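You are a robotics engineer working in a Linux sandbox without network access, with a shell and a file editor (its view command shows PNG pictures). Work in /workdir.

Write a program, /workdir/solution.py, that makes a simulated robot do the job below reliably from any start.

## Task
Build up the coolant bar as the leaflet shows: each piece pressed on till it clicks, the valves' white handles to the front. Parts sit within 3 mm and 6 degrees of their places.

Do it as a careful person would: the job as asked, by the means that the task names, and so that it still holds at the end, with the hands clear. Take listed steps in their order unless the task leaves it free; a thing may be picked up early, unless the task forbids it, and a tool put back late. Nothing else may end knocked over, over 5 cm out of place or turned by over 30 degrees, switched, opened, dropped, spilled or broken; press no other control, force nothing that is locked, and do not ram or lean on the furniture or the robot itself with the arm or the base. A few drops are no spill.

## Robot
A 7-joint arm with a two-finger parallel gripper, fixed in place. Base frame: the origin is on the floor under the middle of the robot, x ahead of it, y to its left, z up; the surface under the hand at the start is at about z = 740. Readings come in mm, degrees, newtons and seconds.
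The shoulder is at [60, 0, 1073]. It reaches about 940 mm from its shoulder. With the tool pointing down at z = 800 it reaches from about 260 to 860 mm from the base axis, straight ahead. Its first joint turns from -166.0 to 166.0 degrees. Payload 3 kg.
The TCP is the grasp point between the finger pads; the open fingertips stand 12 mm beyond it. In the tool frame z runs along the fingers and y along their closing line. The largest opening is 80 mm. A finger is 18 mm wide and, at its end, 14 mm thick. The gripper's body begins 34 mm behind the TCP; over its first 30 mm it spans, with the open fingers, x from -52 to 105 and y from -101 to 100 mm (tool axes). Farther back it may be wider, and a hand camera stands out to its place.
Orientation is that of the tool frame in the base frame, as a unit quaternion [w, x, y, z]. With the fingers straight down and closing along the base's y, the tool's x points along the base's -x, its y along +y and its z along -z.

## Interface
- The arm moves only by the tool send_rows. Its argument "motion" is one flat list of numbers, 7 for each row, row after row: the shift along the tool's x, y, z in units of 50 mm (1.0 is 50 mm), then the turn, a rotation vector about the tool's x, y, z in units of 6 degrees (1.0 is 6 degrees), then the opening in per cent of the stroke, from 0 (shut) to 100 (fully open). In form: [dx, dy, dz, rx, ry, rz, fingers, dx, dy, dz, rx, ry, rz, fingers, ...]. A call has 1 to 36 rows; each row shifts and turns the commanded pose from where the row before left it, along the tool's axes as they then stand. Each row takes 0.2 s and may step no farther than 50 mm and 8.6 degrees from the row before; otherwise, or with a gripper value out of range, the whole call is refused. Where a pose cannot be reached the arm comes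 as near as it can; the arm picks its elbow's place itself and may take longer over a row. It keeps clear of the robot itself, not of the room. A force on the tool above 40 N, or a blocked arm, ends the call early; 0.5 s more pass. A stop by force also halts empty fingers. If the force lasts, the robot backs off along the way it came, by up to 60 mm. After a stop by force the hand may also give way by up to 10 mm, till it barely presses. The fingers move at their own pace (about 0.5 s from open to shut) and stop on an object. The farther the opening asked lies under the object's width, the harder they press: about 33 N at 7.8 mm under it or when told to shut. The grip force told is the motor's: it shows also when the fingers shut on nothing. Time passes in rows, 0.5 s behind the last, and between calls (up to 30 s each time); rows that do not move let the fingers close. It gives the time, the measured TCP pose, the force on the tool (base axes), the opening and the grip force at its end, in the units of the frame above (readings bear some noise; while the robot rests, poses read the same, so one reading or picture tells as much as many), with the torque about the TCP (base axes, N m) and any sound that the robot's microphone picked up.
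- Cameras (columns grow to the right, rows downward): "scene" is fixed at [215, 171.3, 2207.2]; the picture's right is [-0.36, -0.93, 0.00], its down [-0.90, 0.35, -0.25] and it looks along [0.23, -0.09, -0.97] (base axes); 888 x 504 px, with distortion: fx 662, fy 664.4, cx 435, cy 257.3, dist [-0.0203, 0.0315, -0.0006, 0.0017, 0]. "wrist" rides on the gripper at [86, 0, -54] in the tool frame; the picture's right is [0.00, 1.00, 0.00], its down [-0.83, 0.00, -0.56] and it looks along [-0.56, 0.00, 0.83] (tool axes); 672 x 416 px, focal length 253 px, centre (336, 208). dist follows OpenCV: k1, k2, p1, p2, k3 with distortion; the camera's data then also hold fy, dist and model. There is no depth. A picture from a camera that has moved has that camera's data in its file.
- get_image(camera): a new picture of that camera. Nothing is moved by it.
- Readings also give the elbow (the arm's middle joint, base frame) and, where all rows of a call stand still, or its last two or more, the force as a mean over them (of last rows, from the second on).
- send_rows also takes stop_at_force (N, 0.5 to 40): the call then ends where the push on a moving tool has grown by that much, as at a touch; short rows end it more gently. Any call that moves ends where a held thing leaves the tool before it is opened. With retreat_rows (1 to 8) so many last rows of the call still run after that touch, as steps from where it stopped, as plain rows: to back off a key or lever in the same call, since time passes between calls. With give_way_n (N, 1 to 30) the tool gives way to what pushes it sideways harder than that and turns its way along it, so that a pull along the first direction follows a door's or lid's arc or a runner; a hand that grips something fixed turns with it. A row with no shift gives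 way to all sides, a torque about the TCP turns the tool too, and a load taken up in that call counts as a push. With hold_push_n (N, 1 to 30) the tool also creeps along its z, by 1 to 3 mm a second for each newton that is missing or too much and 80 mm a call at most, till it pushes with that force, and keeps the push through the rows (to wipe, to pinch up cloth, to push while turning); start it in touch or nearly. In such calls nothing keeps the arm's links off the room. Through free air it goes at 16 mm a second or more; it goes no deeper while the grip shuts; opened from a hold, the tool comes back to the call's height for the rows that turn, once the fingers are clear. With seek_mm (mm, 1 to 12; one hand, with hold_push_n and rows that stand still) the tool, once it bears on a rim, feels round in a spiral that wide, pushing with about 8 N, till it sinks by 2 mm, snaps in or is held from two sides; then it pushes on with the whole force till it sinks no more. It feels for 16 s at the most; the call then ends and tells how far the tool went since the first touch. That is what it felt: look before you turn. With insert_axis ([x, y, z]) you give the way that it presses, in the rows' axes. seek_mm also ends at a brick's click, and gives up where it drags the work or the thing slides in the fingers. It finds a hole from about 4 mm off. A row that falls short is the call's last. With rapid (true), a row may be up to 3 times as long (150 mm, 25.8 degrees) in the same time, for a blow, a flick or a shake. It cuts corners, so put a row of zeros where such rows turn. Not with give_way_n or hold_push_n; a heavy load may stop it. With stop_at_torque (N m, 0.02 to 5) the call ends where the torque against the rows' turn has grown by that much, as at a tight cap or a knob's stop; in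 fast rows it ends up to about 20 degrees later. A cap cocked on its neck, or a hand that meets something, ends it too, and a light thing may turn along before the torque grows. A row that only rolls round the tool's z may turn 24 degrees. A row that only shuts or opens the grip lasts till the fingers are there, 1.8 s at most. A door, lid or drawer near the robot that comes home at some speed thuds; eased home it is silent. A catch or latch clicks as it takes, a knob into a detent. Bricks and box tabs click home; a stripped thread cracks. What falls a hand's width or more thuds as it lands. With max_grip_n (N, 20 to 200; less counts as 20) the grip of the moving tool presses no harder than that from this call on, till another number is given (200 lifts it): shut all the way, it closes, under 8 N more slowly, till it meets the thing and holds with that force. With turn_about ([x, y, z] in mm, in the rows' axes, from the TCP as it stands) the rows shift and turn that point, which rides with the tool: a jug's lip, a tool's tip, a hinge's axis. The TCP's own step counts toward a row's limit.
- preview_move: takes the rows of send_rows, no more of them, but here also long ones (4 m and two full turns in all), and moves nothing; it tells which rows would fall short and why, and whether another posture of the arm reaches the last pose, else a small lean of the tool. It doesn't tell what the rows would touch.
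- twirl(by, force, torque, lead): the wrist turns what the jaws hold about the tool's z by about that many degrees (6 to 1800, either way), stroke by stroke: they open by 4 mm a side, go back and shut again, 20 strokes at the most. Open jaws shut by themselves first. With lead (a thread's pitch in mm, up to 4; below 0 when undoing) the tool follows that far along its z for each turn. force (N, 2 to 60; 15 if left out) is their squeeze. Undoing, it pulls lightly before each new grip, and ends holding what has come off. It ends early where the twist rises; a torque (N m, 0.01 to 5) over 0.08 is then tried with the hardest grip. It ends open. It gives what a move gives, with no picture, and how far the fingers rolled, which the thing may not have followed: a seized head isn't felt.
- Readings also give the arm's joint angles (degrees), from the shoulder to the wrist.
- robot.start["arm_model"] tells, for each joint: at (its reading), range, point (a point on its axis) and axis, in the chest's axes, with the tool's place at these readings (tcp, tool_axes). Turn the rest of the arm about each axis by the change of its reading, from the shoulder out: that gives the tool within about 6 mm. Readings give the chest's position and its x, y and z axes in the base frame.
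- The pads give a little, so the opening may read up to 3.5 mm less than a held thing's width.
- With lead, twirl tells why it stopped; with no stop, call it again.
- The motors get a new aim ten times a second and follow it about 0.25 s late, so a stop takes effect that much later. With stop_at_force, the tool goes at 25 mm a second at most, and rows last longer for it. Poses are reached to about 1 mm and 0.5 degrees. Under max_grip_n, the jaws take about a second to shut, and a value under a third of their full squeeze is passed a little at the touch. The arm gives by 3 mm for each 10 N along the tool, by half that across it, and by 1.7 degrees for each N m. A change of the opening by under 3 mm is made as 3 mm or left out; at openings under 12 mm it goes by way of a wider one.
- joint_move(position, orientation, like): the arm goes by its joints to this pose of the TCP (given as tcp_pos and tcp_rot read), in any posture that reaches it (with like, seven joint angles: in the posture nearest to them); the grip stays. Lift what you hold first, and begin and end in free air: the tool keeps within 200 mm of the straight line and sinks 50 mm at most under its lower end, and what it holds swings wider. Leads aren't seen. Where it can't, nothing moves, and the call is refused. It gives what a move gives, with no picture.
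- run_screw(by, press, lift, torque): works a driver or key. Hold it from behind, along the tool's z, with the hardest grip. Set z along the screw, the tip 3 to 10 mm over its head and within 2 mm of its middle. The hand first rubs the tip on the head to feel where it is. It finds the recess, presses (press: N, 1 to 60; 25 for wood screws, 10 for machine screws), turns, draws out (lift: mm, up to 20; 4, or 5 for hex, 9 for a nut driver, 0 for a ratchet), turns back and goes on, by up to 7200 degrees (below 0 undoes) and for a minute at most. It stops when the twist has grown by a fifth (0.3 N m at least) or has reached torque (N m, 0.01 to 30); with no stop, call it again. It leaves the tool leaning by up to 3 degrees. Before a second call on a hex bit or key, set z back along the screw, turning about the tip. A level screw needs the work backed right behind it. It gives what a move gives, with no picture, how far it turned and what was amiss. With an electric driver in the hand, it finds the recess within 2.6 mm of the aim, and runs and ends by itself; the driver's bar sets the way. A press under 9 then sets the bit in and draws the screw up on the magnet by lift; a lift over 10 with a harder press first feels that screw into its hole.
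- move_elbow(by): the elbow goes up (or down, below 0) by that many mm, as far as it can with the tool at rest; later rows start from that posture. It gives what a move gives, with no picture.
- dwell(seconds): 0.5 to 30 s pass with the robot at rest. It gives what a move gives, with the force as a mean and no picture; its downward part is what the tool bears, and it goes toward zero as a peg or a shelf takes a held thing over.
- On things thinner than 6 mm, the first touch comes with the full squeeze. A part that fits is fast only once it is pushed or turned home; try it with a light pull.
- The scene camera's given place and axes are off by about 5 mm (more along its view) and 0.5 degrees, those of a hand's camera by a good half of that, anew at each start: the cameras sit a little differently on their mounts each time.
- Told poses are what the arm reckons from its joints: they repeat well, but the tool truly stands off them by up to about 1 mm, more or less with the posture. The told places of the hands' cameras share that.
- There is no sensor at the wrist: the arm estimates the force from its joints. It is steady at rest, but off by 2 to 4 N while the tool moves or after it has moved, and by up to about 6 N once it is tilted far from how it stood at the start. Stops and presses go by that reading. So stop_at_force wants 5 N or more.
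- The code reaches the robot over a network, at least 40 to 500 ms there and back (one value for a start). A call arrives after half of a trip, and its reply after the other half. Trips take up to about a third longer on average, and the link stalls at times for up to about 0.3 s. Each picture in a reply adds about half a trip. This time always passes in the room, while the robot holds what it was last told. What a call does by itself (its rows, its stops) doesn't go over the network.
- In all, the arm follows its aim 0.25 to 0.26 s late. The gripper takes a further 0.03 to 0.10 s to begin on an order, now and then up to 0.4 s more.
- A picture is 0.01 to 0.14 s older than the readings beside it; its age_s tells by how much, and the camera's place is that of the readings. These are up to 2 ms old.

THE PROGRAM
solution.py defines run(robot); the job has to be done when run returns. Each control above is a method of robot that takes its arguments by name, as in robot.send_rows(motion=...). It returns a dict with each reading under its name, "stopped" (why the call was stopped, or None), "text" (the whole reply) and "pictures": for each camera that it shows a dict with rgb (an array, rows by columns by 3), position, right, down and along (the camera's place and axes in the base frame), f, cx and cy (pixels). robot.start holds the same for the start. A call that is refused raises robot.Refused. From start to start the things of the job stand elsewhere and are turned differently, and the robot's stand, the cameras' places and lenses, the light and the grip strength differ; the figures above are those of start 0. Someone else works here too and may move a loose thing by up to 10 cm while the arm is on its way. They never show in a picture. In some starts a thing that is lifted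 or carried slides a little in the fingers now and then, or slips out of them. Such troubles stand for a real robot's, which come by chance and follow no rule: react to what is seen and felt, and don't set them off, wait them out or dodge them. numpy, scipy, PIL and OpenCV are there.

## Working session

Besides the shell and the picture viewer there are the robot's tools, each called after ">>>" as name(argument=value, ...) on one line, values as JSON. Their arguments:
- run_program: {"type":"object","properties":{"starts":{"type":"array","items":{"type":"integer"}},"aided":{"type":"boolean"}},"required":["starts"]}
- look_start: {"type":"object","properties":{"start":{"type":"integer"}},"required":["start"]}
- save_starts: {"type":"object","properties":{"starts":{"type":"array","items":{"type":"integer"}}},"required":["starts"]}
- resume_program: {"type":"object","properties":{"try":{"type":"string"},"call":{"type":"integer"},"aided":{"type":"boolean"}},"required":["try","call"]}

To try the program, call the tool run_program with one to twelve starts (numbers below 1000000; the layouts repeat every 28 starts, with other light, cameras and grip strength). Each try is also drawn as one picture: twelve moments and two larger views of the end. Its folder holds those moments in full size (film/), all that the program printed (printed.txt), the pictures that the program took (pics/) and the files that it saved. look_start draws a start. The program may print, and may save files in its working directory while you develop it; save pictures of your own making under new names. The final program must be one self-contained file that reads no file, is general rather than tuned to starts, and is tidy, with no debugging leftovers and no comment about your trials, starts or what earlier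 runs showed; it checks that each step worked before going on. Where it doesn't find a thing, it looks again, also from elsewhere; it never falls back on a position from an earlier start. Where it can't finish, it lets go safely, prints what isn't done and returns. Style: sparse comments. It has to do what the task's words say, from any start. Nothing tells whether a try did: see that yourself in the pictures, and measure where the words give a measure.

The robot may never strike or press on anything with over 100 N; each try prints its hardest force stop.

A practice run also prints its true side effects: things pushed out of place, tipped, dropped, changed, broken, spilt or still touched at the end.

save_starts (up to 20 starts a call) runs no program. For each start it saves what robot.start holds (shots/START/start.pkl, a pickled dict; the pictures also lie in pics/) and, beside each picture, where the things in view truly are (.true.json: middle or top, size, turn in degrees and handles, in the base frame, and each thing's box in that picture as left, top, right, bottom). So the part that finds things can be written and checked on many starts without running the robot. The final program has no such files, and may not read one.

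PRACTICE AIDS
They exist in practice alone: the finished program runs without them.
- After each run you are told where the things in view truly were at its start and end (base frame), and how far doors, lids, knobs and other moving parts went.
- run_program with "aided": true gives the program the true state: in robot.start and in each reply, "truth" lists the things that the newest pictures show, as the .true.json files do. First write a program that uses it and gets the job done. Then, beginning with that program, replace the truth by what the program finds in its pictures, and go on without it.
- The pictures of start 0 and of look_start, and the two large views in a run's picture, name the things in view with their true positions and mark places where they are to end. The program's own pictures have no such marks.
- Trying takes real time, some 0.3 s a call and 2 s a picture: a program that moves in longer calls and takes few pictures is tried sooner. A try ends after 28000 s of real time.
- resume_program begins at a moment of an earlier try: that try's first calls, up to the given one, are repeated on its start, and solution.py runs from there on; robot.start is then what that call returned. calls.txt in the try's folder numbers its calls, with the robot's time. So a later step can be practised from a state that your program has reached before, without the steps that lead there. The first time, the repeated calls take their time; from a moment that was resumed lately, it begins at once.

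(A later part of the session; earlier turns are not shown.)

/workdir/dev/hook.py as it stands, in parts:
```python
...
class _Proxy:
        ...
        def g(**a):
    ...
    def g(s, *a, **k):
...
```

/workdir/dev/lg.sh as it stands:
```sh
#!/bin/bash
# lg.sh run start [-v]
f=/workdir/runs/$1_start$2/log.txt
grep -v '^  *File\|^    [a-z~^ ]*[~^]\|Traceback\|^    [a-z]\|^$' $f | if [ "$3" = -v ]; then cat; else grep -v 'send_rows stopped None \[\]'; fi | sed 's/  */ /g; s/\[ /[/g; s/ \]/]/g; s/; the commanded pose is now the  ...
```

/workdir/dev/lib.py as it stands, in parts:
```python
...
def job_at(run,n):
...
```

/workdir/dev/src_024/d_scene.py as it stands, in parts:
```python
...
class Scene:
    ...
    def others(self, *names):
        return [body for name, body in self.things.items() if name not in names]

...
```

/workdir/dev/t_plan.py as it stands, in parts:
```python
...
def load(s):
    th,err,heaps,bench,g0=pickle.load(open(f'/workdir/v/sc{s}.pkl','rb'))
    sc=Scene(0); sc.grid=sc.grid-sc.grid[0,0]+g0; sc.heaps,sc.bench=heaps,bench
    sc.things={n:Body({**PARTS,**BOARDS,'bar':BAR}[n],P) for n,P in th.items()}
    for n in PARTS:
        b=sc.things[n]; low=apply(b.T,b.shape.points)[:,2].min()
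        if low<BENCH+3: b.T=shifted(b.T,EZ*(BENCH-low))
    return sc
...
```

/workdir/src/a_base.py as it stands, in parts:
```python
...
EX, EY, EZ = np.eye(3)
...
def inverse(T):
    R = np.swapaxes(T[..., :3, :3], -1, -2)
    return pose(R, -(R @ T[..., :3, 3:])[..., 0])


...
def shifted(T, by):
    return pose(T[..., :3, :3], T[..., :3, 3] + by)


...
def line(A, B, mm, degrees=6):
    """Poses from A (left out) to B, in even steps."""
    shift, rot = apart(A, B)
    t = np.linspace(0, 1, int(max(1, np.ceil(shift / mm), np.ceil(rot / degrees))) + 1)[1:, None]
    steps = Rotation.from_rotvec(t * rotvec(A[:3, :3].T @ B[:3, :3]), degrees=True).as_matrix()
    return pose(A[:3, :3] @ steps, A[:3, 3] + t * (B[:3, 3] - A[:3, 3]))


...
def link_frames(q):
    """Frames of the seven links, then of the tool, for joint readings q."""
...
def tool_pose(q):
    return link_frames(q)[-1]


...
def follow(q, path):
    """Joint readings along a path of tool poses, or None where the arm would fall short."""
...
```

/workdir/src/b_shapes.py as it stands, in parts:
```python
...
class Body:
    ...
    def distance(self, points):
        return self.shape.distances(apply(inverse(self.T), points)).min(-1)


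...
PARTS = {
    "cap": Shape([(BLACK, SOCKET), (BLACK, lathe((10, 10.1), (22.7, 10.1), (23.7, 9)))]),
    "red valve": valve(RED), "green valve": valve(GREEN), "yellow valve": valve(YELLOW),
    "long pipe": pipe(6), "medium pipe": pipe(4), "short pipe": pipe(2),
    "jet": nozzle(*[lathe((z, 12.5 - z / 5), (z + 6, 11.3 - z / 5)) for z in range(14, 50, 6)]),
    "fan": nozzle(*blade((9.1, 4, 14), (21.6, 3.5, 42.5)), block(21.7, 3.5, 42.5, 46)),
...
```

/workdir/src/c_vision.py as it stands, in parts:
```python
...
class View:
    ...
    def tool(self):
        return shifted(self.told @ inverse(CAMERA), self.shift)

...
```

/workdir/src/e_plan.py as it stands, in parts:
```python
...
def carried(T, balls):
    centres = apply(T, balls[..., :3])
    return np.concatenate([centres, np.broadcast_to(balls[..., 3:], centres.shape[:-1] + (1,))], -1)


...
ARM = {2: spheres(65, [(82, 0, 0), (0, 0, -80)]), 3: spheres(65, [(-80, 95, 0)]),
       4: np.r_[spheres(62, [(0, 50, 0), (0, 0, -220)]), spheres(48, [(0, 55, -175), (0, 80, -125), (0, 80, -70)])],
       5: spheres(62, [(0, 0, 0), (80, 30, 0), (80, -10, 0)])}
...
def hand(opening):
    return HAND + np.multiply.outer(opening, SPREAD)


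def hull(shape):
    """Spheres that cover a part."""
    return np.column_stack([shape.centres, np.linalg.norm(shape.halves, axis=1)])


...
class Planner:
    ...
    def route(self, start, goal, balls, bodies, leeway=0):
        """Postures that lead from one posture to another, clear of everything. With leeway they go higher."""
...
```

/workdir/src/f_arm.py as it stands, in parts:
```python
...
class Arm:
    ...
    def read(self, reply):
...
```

```bash
cd /workdir; dev/lg.sh 030 104 -v | awk '$1>=1040 && $1<=1330' | cut -c1-330 | head -90; dev/lg.sh 030 104 | grep -n "true_up 7" -A3 | cut -c1-400 | grep "yel top" 
```

```text
 1043 c671 fit_stack -> v107 n2 sh[88 95 82] shift[0. -0. -0.3] 
 1043 c671 fit_stack -> v107 n2 sh[84 97 82] shift[0. -0. -0.3] 
 1043 c671 fit_stack -> v107 n2 sh[83 98 82] shift[0.1 -0. -0.3] gre top[-0.1 -0.4] lean[-0.1 -0.5] yaw0 r0.3 m0.2 err [0.3 1.7 0.1] tilt 0.5/0 yaw -1 | sho top[0. -0.7] lean[0.2 -0.4] r-0.5 m0.3 err [-0.4 1. -0.4] tilt 0.4/0 | fan top[0.3 -0.6] lean[0.4 0.1] yaw180 r0.1 m0.4 err [-0.3 0.8 -0.7] tilt 0.4/1 yaw -0
 1043 c671 plan -> rose c3.3(1.8,0.8) lean-30 z36 w33/44 tilt31 3s
 1043 c671 take rose
 1057 c679 watch -> v109 err [-0. 0.9 -0.1] tilt 0.0/0
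 1057 c679 plan -> rose c1.1(1.6,0.8) lean-30 z36 w33/44 tilt30 1s
 1066 c685 close_on -> w 32.4 F [0. 0.5 -1.4]
 1068 c686 mount 
 1076 c691 in_hand -> v110 sh0.85 moved [-0. -0. -0.7] [-0. -1. 0.] err [-0.8 1.3 0.3] tilt 1.0/0
 1081 c693 in_hand -> v111 sh0.82 moved [0.2 -0.1 -0.2] [-0.1 0. 0.] err [-0.2 0.6 0.1] tilt 0.4/1
 1081 c693 anchor -> [-0.8 -1.7 -2.5]
 1085 c697 press tilt 29 dir [-0.1 0.5] q [-1 23 24 108 26 52 -100] idle [-0.8 -2.8 -0.4]
 1086 c698 send_rows stopped None [] [0.2 -0.5 11.3] [-1.0, -2.9, 0.4] 32.4
 1087 c699 send_rows stopped None [] [0.5 0. 9.9] [0.6, -2.4, 2.2] 32.4
 1088 c700 send_rows stopped None [] [0.3 -0.1 9.8] [0.7, -2.3, 7.1] 32.4
 1089 c701 send_rows stopped None [] [0.8 0.1 9.7] [1.3, -1.6, 10.9] 32.4
 1090 c702 send_rows stopped None [] [0.2 -0.2 9.7] [2.5, -2.0, 0.6] 32.4
 1090 c702 press -> False rot [-0.1 0. -0.1]
 1094 c706 press tilt 29 dir [-0.1 0.5] q [-1 23 24 108 26 51 -101] idle [-0.2 -1.3 0.3]
 1095 c707 send_rows stopped None [] [-0.8 -1.3 11.3] [-0.1, -2.2, -0.9] 32.4
 1096 c708 send_rows stopped None [] [-0.1 -0.3 9.7] [-0.6, -2.4, 1.2] 32.4
 1097 c709 send_rows stopped None [] [0.6 -0.2 9.8] [-1.6, -1.0, 3.9] 32.4
 1098 c710 send_rows stopped None [] [0.7 -0.1 9.7] [-1.3, -1.1, 8.8] 32.4
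 1099 c711 send_rows stopped None [] [0. 0. 10.4] [-1.5, -0.5, -1.3] 32.4
 1099 c711 press -> False rot [0.2 0. 0.2]
 1101 c713 press tilt 29 dir [-0.1 0.5] q [-2 22 24 108 26 51 -102] idle [-0.3 -2.4 1.5]
 1102 c714 send_rows stopped None [] [-0.1 -0.6 11.5] [-1.2, -3.2, 1.4] 32.4
 1103 c715 send_rows stopped None [] [-0. 0.3 10.2] [-1.5, -3.5, 3.4] 32.4
 1104 c716 send_rows stopped None [] [0.5 0.1 10.] [-1.4, -2.1, 6.6] 32.4
 1105 c717 send_rows stopped None [] [1. 0.2 9.9] [-2.7, -1.1, 12.6] 32.4
 1106 c718 send_rows stopped None [] [-0. -0.5 10.9] [-1.4, -0.8, -0.7] 32.4
 1106 c718 press -> False rot [-0.2 0.2 0.2]
 1106 c718 mount TROUBLE the rose did not click
 1106 c718 recover 
 1106 c718 withdraw 
 1110 c719 park 
 1116 c724 in_hand -> v112 sh0.72 moved [-0.2 0.1 0.3] [0. -0.5 -0.] err [-0.6 1.4 0.2] tilt 0.8/0
 1125 c728 survey 
 1163 c757 survey -> v118 eye [-0.2 -1. 2.5 13.4 -31.8 16.8] missing [] 6s
 1163 c757 true_up 4
 1183 c767 fit_stack -> v120 n2 sh[100] shift[0. 0.2 -0.7] 
 1183 c767 fit_stack -> v120 n2 sh[100] shift[0. 0.2 -0.7] 
 1183 c767 fit_stack -> v120 n2 sh[100] shift[-0. 0.2 -0.6] cap top[0.1 -0.2] lean[0.5 -0.8] r0.3 m0.3 err [0. 1.2 -0.3] tilt 1.0/0
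 1183 c767 true_up 5
 1196 c776 fit_stack -> v122 n2 sh[92 95] shift[0.4 -0.5 -0.2] 
 1196 c776 fit_stack -> v122 n2 sh[92 95] shift[0.4 -0.5 -0.1] 
 1196 c776 fit_stack -> v122 n2 sh[92 95] shift[0.5 -0.5 0.] red top[-0.2 -0.4] lean[-0.2 -0.5] yaw-1 r0.7 m0.4 err [0.1 1.7 0.6] tilt 0.5/0 yaw -0 | lon top[-0.7 -0.6] lean[-0.2 -0.1] r-0.3 m0.7 err [-0.6 0.2 0.2] tilt 0.3/0
 1196 c776 true_up 6
 1207 c785 fit_stack -> v124 n2 sh[81 93 81] shift[-0. 0.7 -0.8] 
 1207 c785 fit_stack -> v124 n2 sh[83 94 83] shift[0. 0.7 -0.7] 
 1207 c785 fit_stack -> v124 n2 sh[82 97 82] shift[-0. 0.7 -0.7] gre top[-0.1 -0.4] lean[-0.1 -0.5] yaw-0 r0.4 m0.2 err [0.3 1.7 0.2] tilt 0.6/0 yaw -1 | sho top[0. -0.7] lean[0.2 -0.4] r-0.5 m0.3 err [-0.4 1. -0.4] tilt 0.4/0 | fan top[0.3 -0.6] lean[0.5 0.1] yaw-180 r0.2 m0.4 err [-0.3 0.8 -0.6] tilt 0.5/1 yaw 0
 1207 c785 true_up 7
 1220 c795 fit_stack -> v126 n2 sh[85 91] shift[0.4 0.2 -0.7] 
 1220 c795 fit_stack -> v126 n2 sh[84 90] shift[0.3 0.2 -0.5] 
 1220 c795 fit_stack -> v126 n2 sh[88 91] shift[0.3 0.1 -0.4] yel top[-2.9 2.4] lean[-3.7 3.1] yaw2 r1.1 m1.6 err [-0.4 1.6 0.3] tilt 4.8/5 yaw 0 | med top[-7.6 7.4] lean[-3.2 3.3] r-0.5 m7.6 err [-0.2 0.7 -0.4] tilt 4.6/5
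 1220 c795 trim yellow valve
 1220 c795 plan -> yellow valve c4.9(1.7,1.7) lean-60 z31 w22/33 tilt56 8s
 1239 c803 anchor -> [0.1 0.5 -0.3]
 1245 c808 close_on -> w 21.6 F [1.5 -2.4 -0.6]
 1264 c823 fit_stack -> v129 n2 sh[85 95] shift[0.1 0. -0.4] 
 1264 c823 fit_stack -> v129 n2 sh[84 95] shift[0.1 0. -0.3] 
 1264 c823 fit_stack -> v129 n2 sh[84 94] shift[0.1 -0. -0.2] yel top[-0.3 -0.2] lean[-0.4 -0.3] yaw0 r0.8 m0.2 err [0.4 0.9 -0.3] tilt 0.4/0 yaw 0 | med top[-0.5 -0.5] lean[-0.1 -0.2] r-0.4 m0.5 err [-0.5 1.5 -0.3] tilt 0.2/0
 1264 c823 plan -> rose c1.4(0.9,0.4) lean0 z36 w33/44 tilt0 4s
 1264 c823 plan -> rose c0.9(0.4,0.4) lean0 z36 w33/44 tilt0 5s
 1264 c823 take rose
 1282 c831 watch -> v131 err [-0.8 0.6 -0.1] tilt 0.0/0
 1282 c831 plan -> rose c-1.1(0.4,0.4) lean0 z36 w33/44 tilt0 5s
 1292 c836 close_on -> w 32.4 F [-2.4 -2.3 -1.6]
 1294 c837 mount 
 1299 c842 in_hand -> v132 sh1.00 moved [-1. 0. 0.] [-0.2 -1. -0.] err [-1.1 0.5 -0.2] tilt 1.2/1
 1305 c844 in_hand -> v133 sh0.94 moved [0.4 -0. -0.3] [-0.1 0.3 0.] err [-0.7 -0.8 0.2] tilt 0.3/1
 1305 c844 anchor -> [0.2 0.5 -0.4]
 1309 c848 press tilt 1 dir [-0. -0.] q [27 21 0 104 -1 55 -18] idle [-2.2 0.2 0.2]
 1310 c849 send_rows stopped None [] [-0.7 0.5 12.6] [-1.7, 0.4, 0.6] 32.4
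 1311 c850 send_rows stopped None [] [-0.7 -0.1 9.6] [-0.7, 0.2, 0.2] 32.4
 1312 c851 send_rows stopped None [] [-0.3 -0.2 7.2] [0.5, 0.0, 0.1] 32.4
 1313 c852 send_rows stopped None [] [-0.2 -0. 5.6] [-0.6, -1.0, 1.9] 32.4
 1314 c853 send_rows stopped None [] [0. 0.2 4.5] [-1.7, -1.1, 5.6] 32.4
 1315 c854 send_rows stopped None [] [0.8 0.1 4.1] [-2.0, -0.7, 8.0] 32.4
 1316 c855 send_rows stopped None [] [0.5 0.8 3.] [-1.8, -0.8, 11.3] 32.4
 1317 c856 send_rows stopped None [] [0.6 0.3 2.8] [-1.5, -1.7, 12.6] 32.4
 1318 c857 send_rows stopped None [] [0. 0.2 2.2] [-1.7, -2.0, 13.7] 32.4
 1319 c858 send_rows stopped None [] [0. -0.4 1.6] [-2.3, -1.0, 14.4] 32.4
 1320 c859 send_rows stopped None ['heard: snap'] [0.3 0.2 -0.9] [-1.2, -0.9, 11.7] 32.4
 1322 c860 send_rows stopped None [] [-0.1 0.2 -0.9] [-1.4, -1.2, -0.5] 32.4
 1322 c860 press -> True rot [-0.1 0.1 -0.]
 1322 c861 fit_stack -> v134 n1 sh[44 93] shift[0.3 0.4 -0.4] yel top[-0.3 -0.4] lean[-0.4 -0.5] yaw0 r0.9 m0.2 err [0.3 0.8 0.7] tilt 0.7/1 yaw 0 | med top[-1.1 -0.5] lean[-0.5 -0.] r-0.4 m0.5 err [0.2 0.7 -0.2] tilt 0.5/1 | ros top[-0.5 -0.5] lean[-0. 0.] r-0.0 m0.4 err [0.4 0.4 0.7] tilt 0.0/1
 1323 c863 fit_stack -> v135 n1 sh[48 96] shift[0.1 0.4 -0.6] yel top[-0.2 -0.1] lean[-0.3 -0.1] yaw0 r0.0 m0.1 err [0.4 0.9 -0.1] tilt 0.3/0 yaw 0 | med top[-0.8 0.3] lean[-0.4 0.2] r0.0 m0.3 err [-0.2 0.9 -0.7] tilt 0.4/0 | ros top[0. 0.] lean[-0. 0.] r-0.1 m0.0 err [0.1 0.5 0.3] tilt 0.0/1
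 1324 c865 fit_stack -> v136 n1 sh[52 94] shift[0.4 0.5 -0.5] yel top[-0.1 0.] lean[-0.2 0.] yaw0 r0.0 m0.1 err [0.5 1.9 -0.1] tilt 0.2/0 yaw 0 | med top[-0.3 -0.2] lean[-0.1 -0.2] r0.0 m0.1 err [-0.2 1.5 -0.7] tilt 0.2/0 | ros top[0. 0.] lean[-0. 0.] r-0.1 m0.0 err [0.1 1.5 0.3] tilt 0.0/1
118- 588 c361 fit_stack -> v63 n2 sh[90] shift[-0. 1.2 -0.7] yel top[0.4 -0.4] lean[0.5 -0.5] yaw2 r0.8 m0.5 err [-0.3 1.5 0.6] tilt 0.7/0 yaw -0
154- 724 c464 fit_stack -> v79 n2 sh[91 94] shift[0.2 0. -0.5] yel top[0.8 -1.] lean[1. -1.3] yaw2 r0.8 m0.8 err [-0.3 1. 0.5] tilt 1.6/1 yaw 0 | med top[2.5 -2.8] lean[1.2 -1.2] r-0.6 m2.7 err [-0.1 0.9 -0.5] tilt 1.7/1
256- 1220 c795 fit_stack -> v126 n2 sh[88 91] shift[0.3 0.1 -0.4] yel top[-2.9 2.4] lean[-3.7 3.1] yaw2 r1.1 m1.6 err [-0.4 1.6 0.3] tilt 4.8/5 yaw 0 | med top[-7.6 7.4] lean[-3.2 3.3] r-0.5 m7.6 err [-0.2 0.7 -0.4] tilt 4.6/5
283- 1340 c876 fit_stack -> v138 n2 sh[89 99 95] shift[0. 0.1 -0.5] yel top[-0.2 -0.1] lean[-0.2 -0.1] yaw0 r0.5 m0.1 err [0.5 1.9 0.4] tilt 0.2/0 yaw 0 | med top[-0.3 -0.3] lean[-0.1 -0.2] r-0.5 m0.2 err [-0.3 1.5 -0.7] tilt 0.2/0 | ros top[-0.3 -0.] lean[0.1 0.6] r-0.1 m0.2 err [-0.3 0.6 0.1] tilt 0.6/1
318- 1460 c962 fit_stack -> v155 n2 sh[90 98 93] shift[-0.1 0.4 -0.3] yel top[-0.1 -0.1] lean[-0.2 -0.1] yaw0 r0.4 m0.1 err [0.5 1.9 0.3] tilt 0.2/0 yaw 0 | med top[-0.3 -0.3] lean[-0.1 -0.2] r-0.4 m0.2 err [-0.3 1.5 -0.7] tilt 0.2/0 | ros top[-0.3 -0.1] lean[0. 0.6] r-0.1 m0.2 err [-0.3 0.5 0.2] tilt 0.6/1
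```

```bash
cd /workdir; python3 dev/show.py 2 1 030.104:111 030.104:110 2>&1 | tail -3; cat dev/show.py | head -40
```

```text
exec(open('/workdir/dev/lib.py').read())
# usage: show.py cols zoom run:n[:lab] ...   (zoom 1 = whole picture; else crop round the tcp / a named thing)
cols,z=int(sys.argv[1]),float(sys.argv[2]); ims=[]
for a in sys.argv[3:]:
    r,n,*o=a.split(':'); r=r.replace('.','_start')
    v,d=recall(r,int(n)); bs=list(d['things'].values())+([d['held']] if d['held'] else [])
    if 'lab' in o: v.rgb=PAL[v.labels][:,:,::-1].astype(np.float32)
    if 'raw' in o: bs=[]
    c=[b.middle for k,b in d['things'].items() if k.replace(' ','') in o]
    im=overlay(v,bs) if z==1 else overlay(v,bs,z,c[0] if c else apply(v.tool,(0,0,15)),int(200/z))
    cv2.putText(im,a,(4,14),0,.5,(255,255,0),1); ims.append(im)
tile(ims,cols)
```

```bash
cd /workdir; python3 - <<'EOF'
import pickle,glob
for n in range(82,127):
    f=glob.glob(f'runs/030_start104/**/v{n:03d}.pkl',recursive=True)
    d=pickle.load(open(f[0],'rb'))
    t=d['truth'].get('medium jointed pipe')
    print(n, t and (t['centre'],t['tilt']), d['load'] and d['load']['name'])
EOF
dev/lg.sh 030 104 | awk '$1>=760 && $1<=1045' | cut -c1-150 | grep -v "sh\[.*\] $"
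```

```text
82 ([630.0, 281.0, 885.0], 1) None
83 ([630.0, 281.0, 885.0], 1) None
84 ([631.0, 282.0, 885.0], 0) None
85 ([631.0, 282.0, 885.0], 0) None
86 ([631.0, 282.0, 885.0], 0) None
87 ([631.0, 282.0, 885.0], 0) None
88 ([631.0, 282.0, 885.0], 0) long pipe
89 ([631.0, 282.0, 885.0], 0) long pipe
90 ([631.0, 282.0, 885.0], 0) None
91 ([631.0, 282.0, 885.0], 0) None
92 ([631.0, 282.0, 885.0], 0) None
93 ([631.0, 282.0, 885.0], 0) None
94 ([631.0, 282.0, 885.0], 0) None
95 ([631.0, 282.0, 885.0], 0) None
96 ([631.0, 282.0, 885.0], 0) None
97 ([631.0, 282.0, 885.0], 0) None
98 ([631.0, 282.0, 885.0], 0) None
99 ([631.0, 282.0, 885.0], 0) None
100 ([631.0, 282.0, 885.0], 0) fan
101 ([631.0, 282.0, 885.0], 0) fan
102 ([631.0, 282.0, 885.0], 0) None
103 ([631.0, 282.0, 885.0], 0) None
104 ([631.0, 282.0, 885.0], 0) None
105 ([631.0, 282.0, 885.0], 0) None
106 ([631.0, 282.0, 885.0], 0) None
107 ([631.0, 282.0, 885.0], 0) None
108 ([631.0, 282.0, 885.0], 0) None
109 ([631.0, 282.0, 885.0], 0) None
110 ([631.0, 289.0, 885.0], 5) rose
111 ([631.0, 289.0, 885.0], 5) rose
112 ([631.0, 289.0, 885.0], 5) rose
113 ([631.0, 289.0, 885.0], 5) None
114 ([631.0, 289.0, 885.0], 5) None
115 ([631.0, 289.0, 885.0], 5) None
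116 ([631.0, 289.0, 885.0], 5) None
117 ([631.0, 289.0, 885.0], 5) None
118 ([631.0, 289.0, 885.0], 5) None
119 ([631.0, 289.0, 885.0], 5) None
120 ([631.0, 289.0, 885.0], 5) None
121 ([631.0, 289.0, 885.0], 5) None
122 ([631.0, 289.0, 885.0], 5) None
123 ([631.0, 289.0, 885.0], 5) None
124 ([631.0, 289.0, 885.0], 5) None
125 ([631.0, 289.0, 885.0], 5) None
126 ([631.0, 289.0, 885.0], 5) None
 763 c490 fit_stack -> v82 n2 sh[88 95] shift[0.2 0.8 -0.7] yel top[-0.5 -0.5] lean[-0.7 -0.6] yaw2 r0.6 m0.8 err [0.4 1.7 0.4] tilt 0.9/1 yaw 1 | med
 763 c490 trim medium pipe
 763 c490 plan -> medium pipe c1.0(0.5,0.5) lean0 z74 w25/36 tilt1 7s
 778 c495 anchor -> [-0.3 0.4 -0.]
 784 c500 close_on -> w 24.8 F [-1. -1.7 1.4]
 800 c512 fit_stack -> v85 n2 sh[89 95] shift[0.2 -0.2 -0.4] yel top[-0.4 -0.1] lean[-0.5 -0.1] yaw3 r0.7 m0.8 err [-0.4 1.7 -0.4] tilt 0.5/0 yaw 1 | 
 800 c512 plan -> long pipe c1.8(0.7,0.3) lean0 z117 w25/36 tilt0 6s
 800 c512 take long pipe
 815 c520 watch -> v87 err [-0.6 0.7 -0.6] tilt 0.0/0
 815 c520 plan -> long pipe c-0.3(0.5,0.4) lean0 z117 w25/36 tilt0 6s
 829 c527 close_on -> w 24.9 F [0.3 -0.3 -1.3]
 830 c528 mount 
 836 c533 in_hand -> v88 sh0.90 moved [-0.6 -0.1 -0.8] [0.7 -0.4 0.] err [-1. -0.1 -0.1] tilt 0.9/1
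 842 c535 in_hand -> v89 sh0.89 moved [-0.5 0.1 0.2] [0. -0. -0.] err [-0. 1.1 -0.3] tilt 0.1/1
 842 c535 anchor -> [-0.1 0.2 0.]
 846 c539 press tilt 1 dir [-0. 0.] q [34 16 10 114 -2 51 1] idle [-1.3 -2.2 -1.2]
 856 c549 send_rows stopped None ['heard: snap'] [0.4 0. -0.8] [0.3, -0.5, 13.2] 24.9
 858 c550 press -> True rot [-0.2 -0.2 -0.1]
 858 c551 fit_stack -> v90 n1 sh[56 95] shift[0. 0.1 0.2] red top[-0.2 -0.6] lean[-0.3 -0.7] yaw-1 r0.9 m0.3 err [0.1 1.6 0.6] tilt 0.8/0 yaw 0 | lon 
 859 c553 fit_stack -> v91 n1 sh[56 91] shift[0.1 0.1 0.] red top[0. 0.2] lean[0.1 0.3] yaw-1 r0.1 m0.2 err [-0.5 1.8 0.] tilt 0.3/0 yaw 0 | lon top[0
 860 c555 fit_stack -> v92 n1 sh[56 90] shift[0.1 0.1 -0.] red top[0. 0.3] lean[0.1 0.4] yaw-1 r0.1 m0.2 err [-0.5 1.8 0.] tilt 0.4/0 yaw 0 | lon top[
 865 c559 true_up 5
 877 c568 fit_stack -> v94 n2 sh[87 95] shift[0.1 -0.2 -0.5] red top[0.1 -0.6] lean[0.1 -0.7] yaw-1 r0.8 m0.3 err [0.2 1.5 0.6] tilt 0.7/0 yaw 1 | lon
 877 c568 trim long pipe
 877 c568 plan -> long pipe c1.2(0.4,0.4) lean0 z117 w25/36 tilt0 9s
 892 c573 anchor -> [0.3 0. -0.5]
 899 c578 close_on -> w 24.8 F [-0.7 -1.3 -0.7]
 915 c590 fit_stack -> v97 n2 sh[89 95] shift[0.2 -0.6 -0.1] red top[-0.1 -0.3] lean[-0.2 -0.4] yaw-1 r0.8 m0.3 err [0.2 1.7 0.6] tilt 0.4/0 yaw 0 | l
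 915 c590 plan -> fan c10.4(2.7,3.4) lean-90 z7 w25/36 tilt6 5s
 915 c590 take fan
 934 c600 watch -> v99 err [-0.3 1.1 -0.8] tilt 95.8/96
 934 c600 plan -> fan c7.9(1.5,2.6) lean-98 z6 w25/36 tilt2 4s
 945 c606 close_on -> w 24.6 F [-1.2 -3.8 -0.8]
 947 c607 mount 
 968 c618 in_hand -> v100 sh0.65 moved [-0.2 -0.1 0.4] [-0. -0. 0.] err [0.7 1.2 1.4] tilt 0.1/0 yaw 1
 974 c620 in_hand -> v101 sh0.45 moved [-0.6 -0.3 -0.3] [-0. -0. 0.] err [0.7 1.4 2.7] tilt 0.1/0 yaw 0
 974 c620 anchor -> [-0. -0.3 -0.5]
 978 c623 press tilt 98 dir [0.9 0.4] q [105 63 -60 133 -144 62 -142] idle [1. -0.6 -0.6]
 986 c631 send_rows stopped None ['heard: snap'] [-0.5 0.3 2.] [0.5, 0.7, 12.1] 24.6
 987 c632 press -> True rot [-0. 0.3 0.1]
 987 c633 fit_stack -> v102 n1 sh[40 38] shift[1.1 0.4 0.6] gre top[-0.3 0.2] lean[-0.4 0.2] yaw0 r0.6 m0.2 err [0.5 2. 0.5] tilt 0.4/1 yaw -1 | sho t
 992 c636 true_up 6
 1010 c648 fit_stack -> v104 n2 sh[83 95 83] shift[0.1 -0.1 -0.2] gre top[-0.7 -0.8] lean[-0.8 -1.] yaw-0 r0.0 m0.4 err [-0.1 1.8 -0.2] tilt 1.3/1 yaw
 1010 c648 trim fan
 1010 c648 plan -> fan c0.6(0.5,0.5) lean0 z37 w8/19 tilt0 3s
 1022 c654 anchor -> [0. 0.2 0.5]
 1028 c659 close_on -> w 8.5 F [-0.9 -3.3 -1.]
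 1043 c671 fit_stack -> v107 n2 sh[83 98 82] shift[0.1 -0. -0.3] gre top[-0.1 -0.4] lean[-0.1 -0.5] yaw0 r0.3 m0.2 err [0.3 1.7 0.1] tilt 0.5/0 yaw -1
 1043 c671 plan -> rose c3.3(1.8,0.8) lean-30 z36 w33/44 tilt31 3s
 1043 c671 take rose
```

View /workdir/v/m.png

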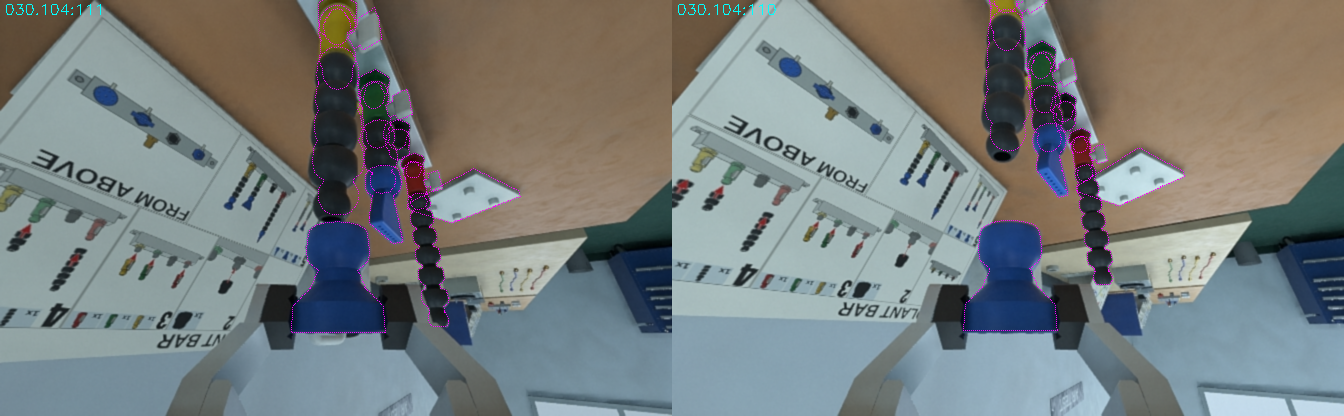

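```bash
cd /workdir; sed -n 678,694p runs/030_start104/calls.txt | cut -c1-330; cat dev/lib.py | head -60; ls runs/030_start104 | head -20
```

```text
678 1056.9 s send_rows
679 1057.0 s get_image
680 1060.2 s send_rows
681 1061.4 s send_rows
682 1062.2 s send_rows
683 1063.1 s send_rows
684 1064.7 s send_rows
685 1065.9 s send_rows
686 1067.7 s send_rows
687 1070.7 s joint_move
688 1072.5 s joint_move
689 1074.4 s joint_move
690 1075.5 s dwell
691 1075.6 s get_image
692 1081.4 s send_rows
693 1081.5 s get_image
694 1082.7 s send_rows
import glob,pickle,time,sys
for f in sorted(glob.glob('/workdir/src/[a-y]_*.py')): exec(compile(open(f).read(),f,'exec'))
np.set_printoptions(precision=1,suppress=True,linewidth=170)
def survey_data(s):
    f=glob.glob(f'/workdir/runs/0[01][09]_start{s}/shots.pkl')[0]
    S=pickle.load(open(f,'rb')); T={}
    for o in S:
        for t in o['truth']: T.setdefault(t['name'],t)
    return S,T
SURVEYED=[0,1,2,3,4,5,6,7,8,9,10,11,12,14,17]
PAL=np.array([(60,0,60),(255,0,255),(90,130,170),(255,255,255),(0,0,0),(0,0,255),(0,200,0),(0,255,255),(255,80,0)],np.uint8)
def tile(ims,cols,path='/workdir/v/m.png'):
    ims=list(ims)
    while len(ims)%cols: ims.append(ims[0]*0)
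    cv2.imwrite(path,np.vstack([np.hstack(ims[i:i+cols]) for i in range(0,len(ims),cols)]))
def overlay(view,bodies,z=1,centre=None,half=None):
    im=view.rgb[:,:,::-1].clip(0,255).astype(np.uint8); o=np.zeros(2)
    if centre is not None:
        c=view.project(centre).round(); im=cv2.getRectSubPix(im,(2*half+1,2*half+1),tuple(map(float,c))); o=c-half
    im=cv2.resize(im,None,fx=z,fy=z,interpolation=cv2.INTER_CUBIC)
    for b in bodies:
        for p in outline(view,b)[1]:
            q=((p-o+.5)*z-.5).round().astype(int)
            if abs(q).max()<5000: cv2.circle(im,tuple(map(int,q)),int(z>3),(255,0,255),-1)
    return im
SHAPES={**PARTS,**BOARDS,'bar':BAR}
def recall(run,n):
    d=pickle.load(open(glob.glob(f'/workdir/runs/{run}/v{n:03d}.pkl')[0],'rb'))
    p=dict(d['pic']); p['rgb']=cv2.imdecode(p['rgb'],1)
    lens=Lens(p['rgb'])
    if d['lens']: vars(lens).update(d['lens'])
    v=View(p,d['width'],lens); d['things']={n:Body(SHAPES[n],T) for n,T in d['things'].items()}
    d['held']=d['load'] and Body(PARTS[d['load']['name']],v.tool@inverse(d['load']['grip']))
    return v,d
class Stub:
    pass
def job_at(run,n):
    v,d=recall(run,n); j=Job.__new__(Job); j.scene=Scene(0); j.lens=v.lens
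    try:
        s=pickle.load(open(glob.glob(f'/workdir/runs/{run}/scene.pkl')[0],'rb')); j.scene.grid=j.scene.grid-j.scene.grid[0,0]+s['g0']; j.scene.heaps,j.scene.bench=s['heaps'],s['bench']
    except Exception as e: print('no scene')
    j.things=j.scene.things; j.things.update(d['things']); j.mounted=j.scene.mounted; j.mounted|=d['mounted']
    j.arm=Stub(); j.arm.q=d['q']; j.arm.width=d['width']; j.arm.T=tool_pose(d['q']); j.planner=Planner(j.scene,j.arm); j.load=d['load'] and Load(**d['load'])
    j.shunned={n:[] for n in PARTS}
    return j,v,d
calls.txt
film
film.png
log.txt
pics
printed.txt
scene.pkl
solution.py
v001.pkl
v002.pkl
v003.pkl
v004.pkl
v005.pkl
v006.pkl
v007.pkl
v008.pkl
v009.pkl
v010.pkl
v011.pkl
v012.pkl
```

```bash
cd /workdir; cat > /tmp/t1.py <<'EOF'
exec(open('/workdir/dev/lib.py').read())
j,v,d=job_at('030_start104',109)
j2,v2,d2=job_at('030_start104',110)
mp=j.things['medium pipe']
print('q109',d['q'],'T',v.tool[:3,3],v.tool[:3,2]); print('q110',d2['q'],v2.tool[:3,3],v2.tool[:3,2])
T=j.things['rose'].T@d2['load']['grip']
print('grip',T[:3,3])
path=np.concatenate([line(tool_pose(d['q']),T,10),line(T,shifted(T,60*EZ),10)])
Q=follow(d['q'],path)
def gaps(q,w=33):
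    fr=link_frames(q); out=[]
    for i,b in ARM.items():
        B=carried(fr[i],b); out.append((mp.distance(B[:,:3])-B[:,3]).min())
    B=carried(fr[-1],hand(w)); g=mp.distance(B[:,:3])-B[:,3]; out.append(g.min())
    return np.array(out), hand(w)[g.argmin()]
for q in Q: print(q,*gaps(q))
bodies=j2.scene.others(); balls=np.r_[hand(33),carried(inverse(d2['load']['grip']),hull(PARTS['rose']))]
r=j2.planner.route(Q[-1],d2['q'],balls,bodies)
a=Q[-1]
for b in r:
    print('leg',b)
    for q in np.linspace(a,b,8): print('   ',tool_pose(q)[:3,3],*gaps(q))
    a=b
EOF
OMP_NUM_THREADS=1 python3 /tmp/t1.py; ls runs/030_start104/film
```

```text
q109 [ -7.8  63.6  33.6  76.  -61.8  24.2  37.7] T [828.9 257.1 823.7] [ 0.5  0.2 -0.9]
q110 [ -2.5  19.1  24.1 106.   26.7  56.8 -99.6] [ 630.7  280.9 1017.9] [-0.1  0.5 -0.9]
grip [856.3 265.4 776.1]
[ -6.3  64.8  32.4  73.9 -62.   24.6  39.9] [354.8 274.   22.8  56.8  64.7] [   0.    0. -190.   56.]
[ -4.8  66.2  31.3  71.6 -62.1  25.1  41.9] [345.5 264.4  18.   54.7  63.3] [   0.    0. -190.   56.]
[ -3.4  67.7  30.3  69.1 -62.1  25.8  43.7] [336.1 254.6  13.4  53.4  61.1] [   0.    0. -230.   56.]
[ -1.9  69.3  29.4  66.5 -62.   26.6  45.5] [326.7 244.7   9.4  50.2  58.1] [   0.    0. -230.   56.]
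[ -0.5  71.1  28.6  63.6 -61.8  27.4  47. ] [317.2 234.7   6.1  47.2  56. ] [   0.    0. -230.   56.]
[  0.9  73.1  28.   60.4 -61.4  28.5  48.2] [307.4 224.3   3.1  45.6  55.3] [   0.    0. -230.   56.]
[  0.5  71.7  28.3  61.6 -61.2  28.9  48.2] [312.3 230.3   3.1  49.7  59.2] [   0.    0. -230.   56.]
[  0.1  70.4  28.7  62.6 -61.   29.3  48.2] [317.2 236.2   3.6  51.6  63.9] [   0.    0. -230.   56.]
[ -0.3  69.2  29.1  63.6 -60.8  29.8  48. ] [322.  242.2   5.5  53.1  69.2] [   0.    0. -230.   56.]
[ -0.7  68.   29.5  64.5 -60.5  30.3  47.9] [326.9 248.2   6.8  55.   75.1] [   0.    0. -230.   56.]
[ -1.   66.9  30.   65.3 -60.2  30.8  47.6] [331.8 254.1   8.8  57.7  79. ] [   0.    0. -190.   56.]
[ -1.4  65.7  30.4  66.1 -59.9  31.3  47.4] [336.6 260.1  12.   61.   83.5] [   0.    0. -190.   56.]
leg [ -2.1  42.9  30.2  83.6 -30.4  43.8  -1.6]
    [856.2 265.4 836. ] [336.6 260.1  12.   61.   83.5] [   0.    0. -190.   56.]
    [849.7 267.  855. ] [348.8 273.9  20.4  67.2  79.3] [107.5  11.  -66.    4. ]
    [841.7 268.6 873.3] [361.9 288.6  34.3  76.4  75.1] [107.5  11.  -66.    4. ]
    [832.2 270.2 890.8] [375.8 303.9  51.3  87.9  71.5] [107.5  11.  -66.    4. ]
    [821.3 271.7 907.7] [390.2 319.7  70.1 100.9  69.4] [107.5  11.  -66.    4. ]
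    [809.  273.2 923.8] [405.2 335.9  89.7 115.1  71.6] [107.5  11.  -66.    4. ]
    [795.4 274.7 939.3] [420.7 352.5 109.5 130.   77. ] [101.8  11.  -57.7   4. ]
    [780.6 276.1 954.1] [436.5 369.2 129.4 145.4  82.3] [ 96.2  11.  -49.5   4. ]
leg [ -2.1  28.3  27.8  94.3  -1.9  51.3 -50.6]
    [780.6 276.1 954.1] [436.5 369.2 129.4 145.4  82.3] [ 96.2  11.  -49.5   4. ]
    [770.8 276.2 962.8] [446.6 380.1 142.6 155.6  80.9] [ 10.  87. -41.   9.]
    [760.7 276.4 971.4] [456.9 390.9 155.8 165.8  77.9] [ 10.  87. -41.   9.]
    [750.2 276.9 980. ] [467.2 401.8 168.8 176.   78.7] [ 10.  87. -41.   9.]
    [739.4 277.7 988.6] [477.6 412.7 181.6 186.2  81.5] [ 9.  30.5 12.5  0. ]
    [728.3 278.6 997.2] [488.  423.5 194.3 196.3  76.6] [ 9.  30.5 12.5  0. ]
    [ 717.1  279.9 1005.9] [498.5 434.4 206.9 206.4  74.5] [ 9.  30.5 12.5  0. ]
    [ 705.6  281.4 1014.6] [509.  445.2 219.2 216.5  75.5] [ 9.  30.5 12.5  0. ]
leg [ -2.5  19.1  24.1 106.   26.7  56.8 -99.6]
    [ 705.6  281.4 1014.6] [509.  445.2 219.2 216.5  75.5] [ 9.  30.5 12.5  0. ]
    [ 694.4  280.8 1013.7] [515.6 450.6 223.  215.1  70.5] [ 9.  30.5 12.5  0. ]
    [ 683.3  280.4 1013.2] [522.2 456.  226.8 213.8  67.5] [ 9.  30.5 12.5  0. ]
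    [ 672.4  280.2 1013.2] [528.8 461.4 230.5 212.5  66.5] [ 9.  30.5 12.5  0. ]
    [ 661.7  280.2 1013.6] [535.4 466.8 234.2 211.4  66.4] [ 9.  21.2 12.5  0. ]
    [ 651.3  280.4 1014.5] [542.  472.2 237.9 210.4  66.7] [ 9.  16.5 12.5  0. ]
    [ 641.2  280.7 1015.9] [548.6 477.6 241.5 209.7  67.7] [ 9.  16.5 12.5  0. ]
    [ 631.5  281.1 1017.7] [555.1 483.  245.2 209.1  69.3] [  9.  -16.5  12.5   0. ]
00_0s.png
01_37s.png
02_128s.png
03_182s.png
04_256s.png
05_361s.png
06_466s.png
07_639s.png
08_876s.png
09_1081s.png
10_1263s.png
11_1464s.png
```

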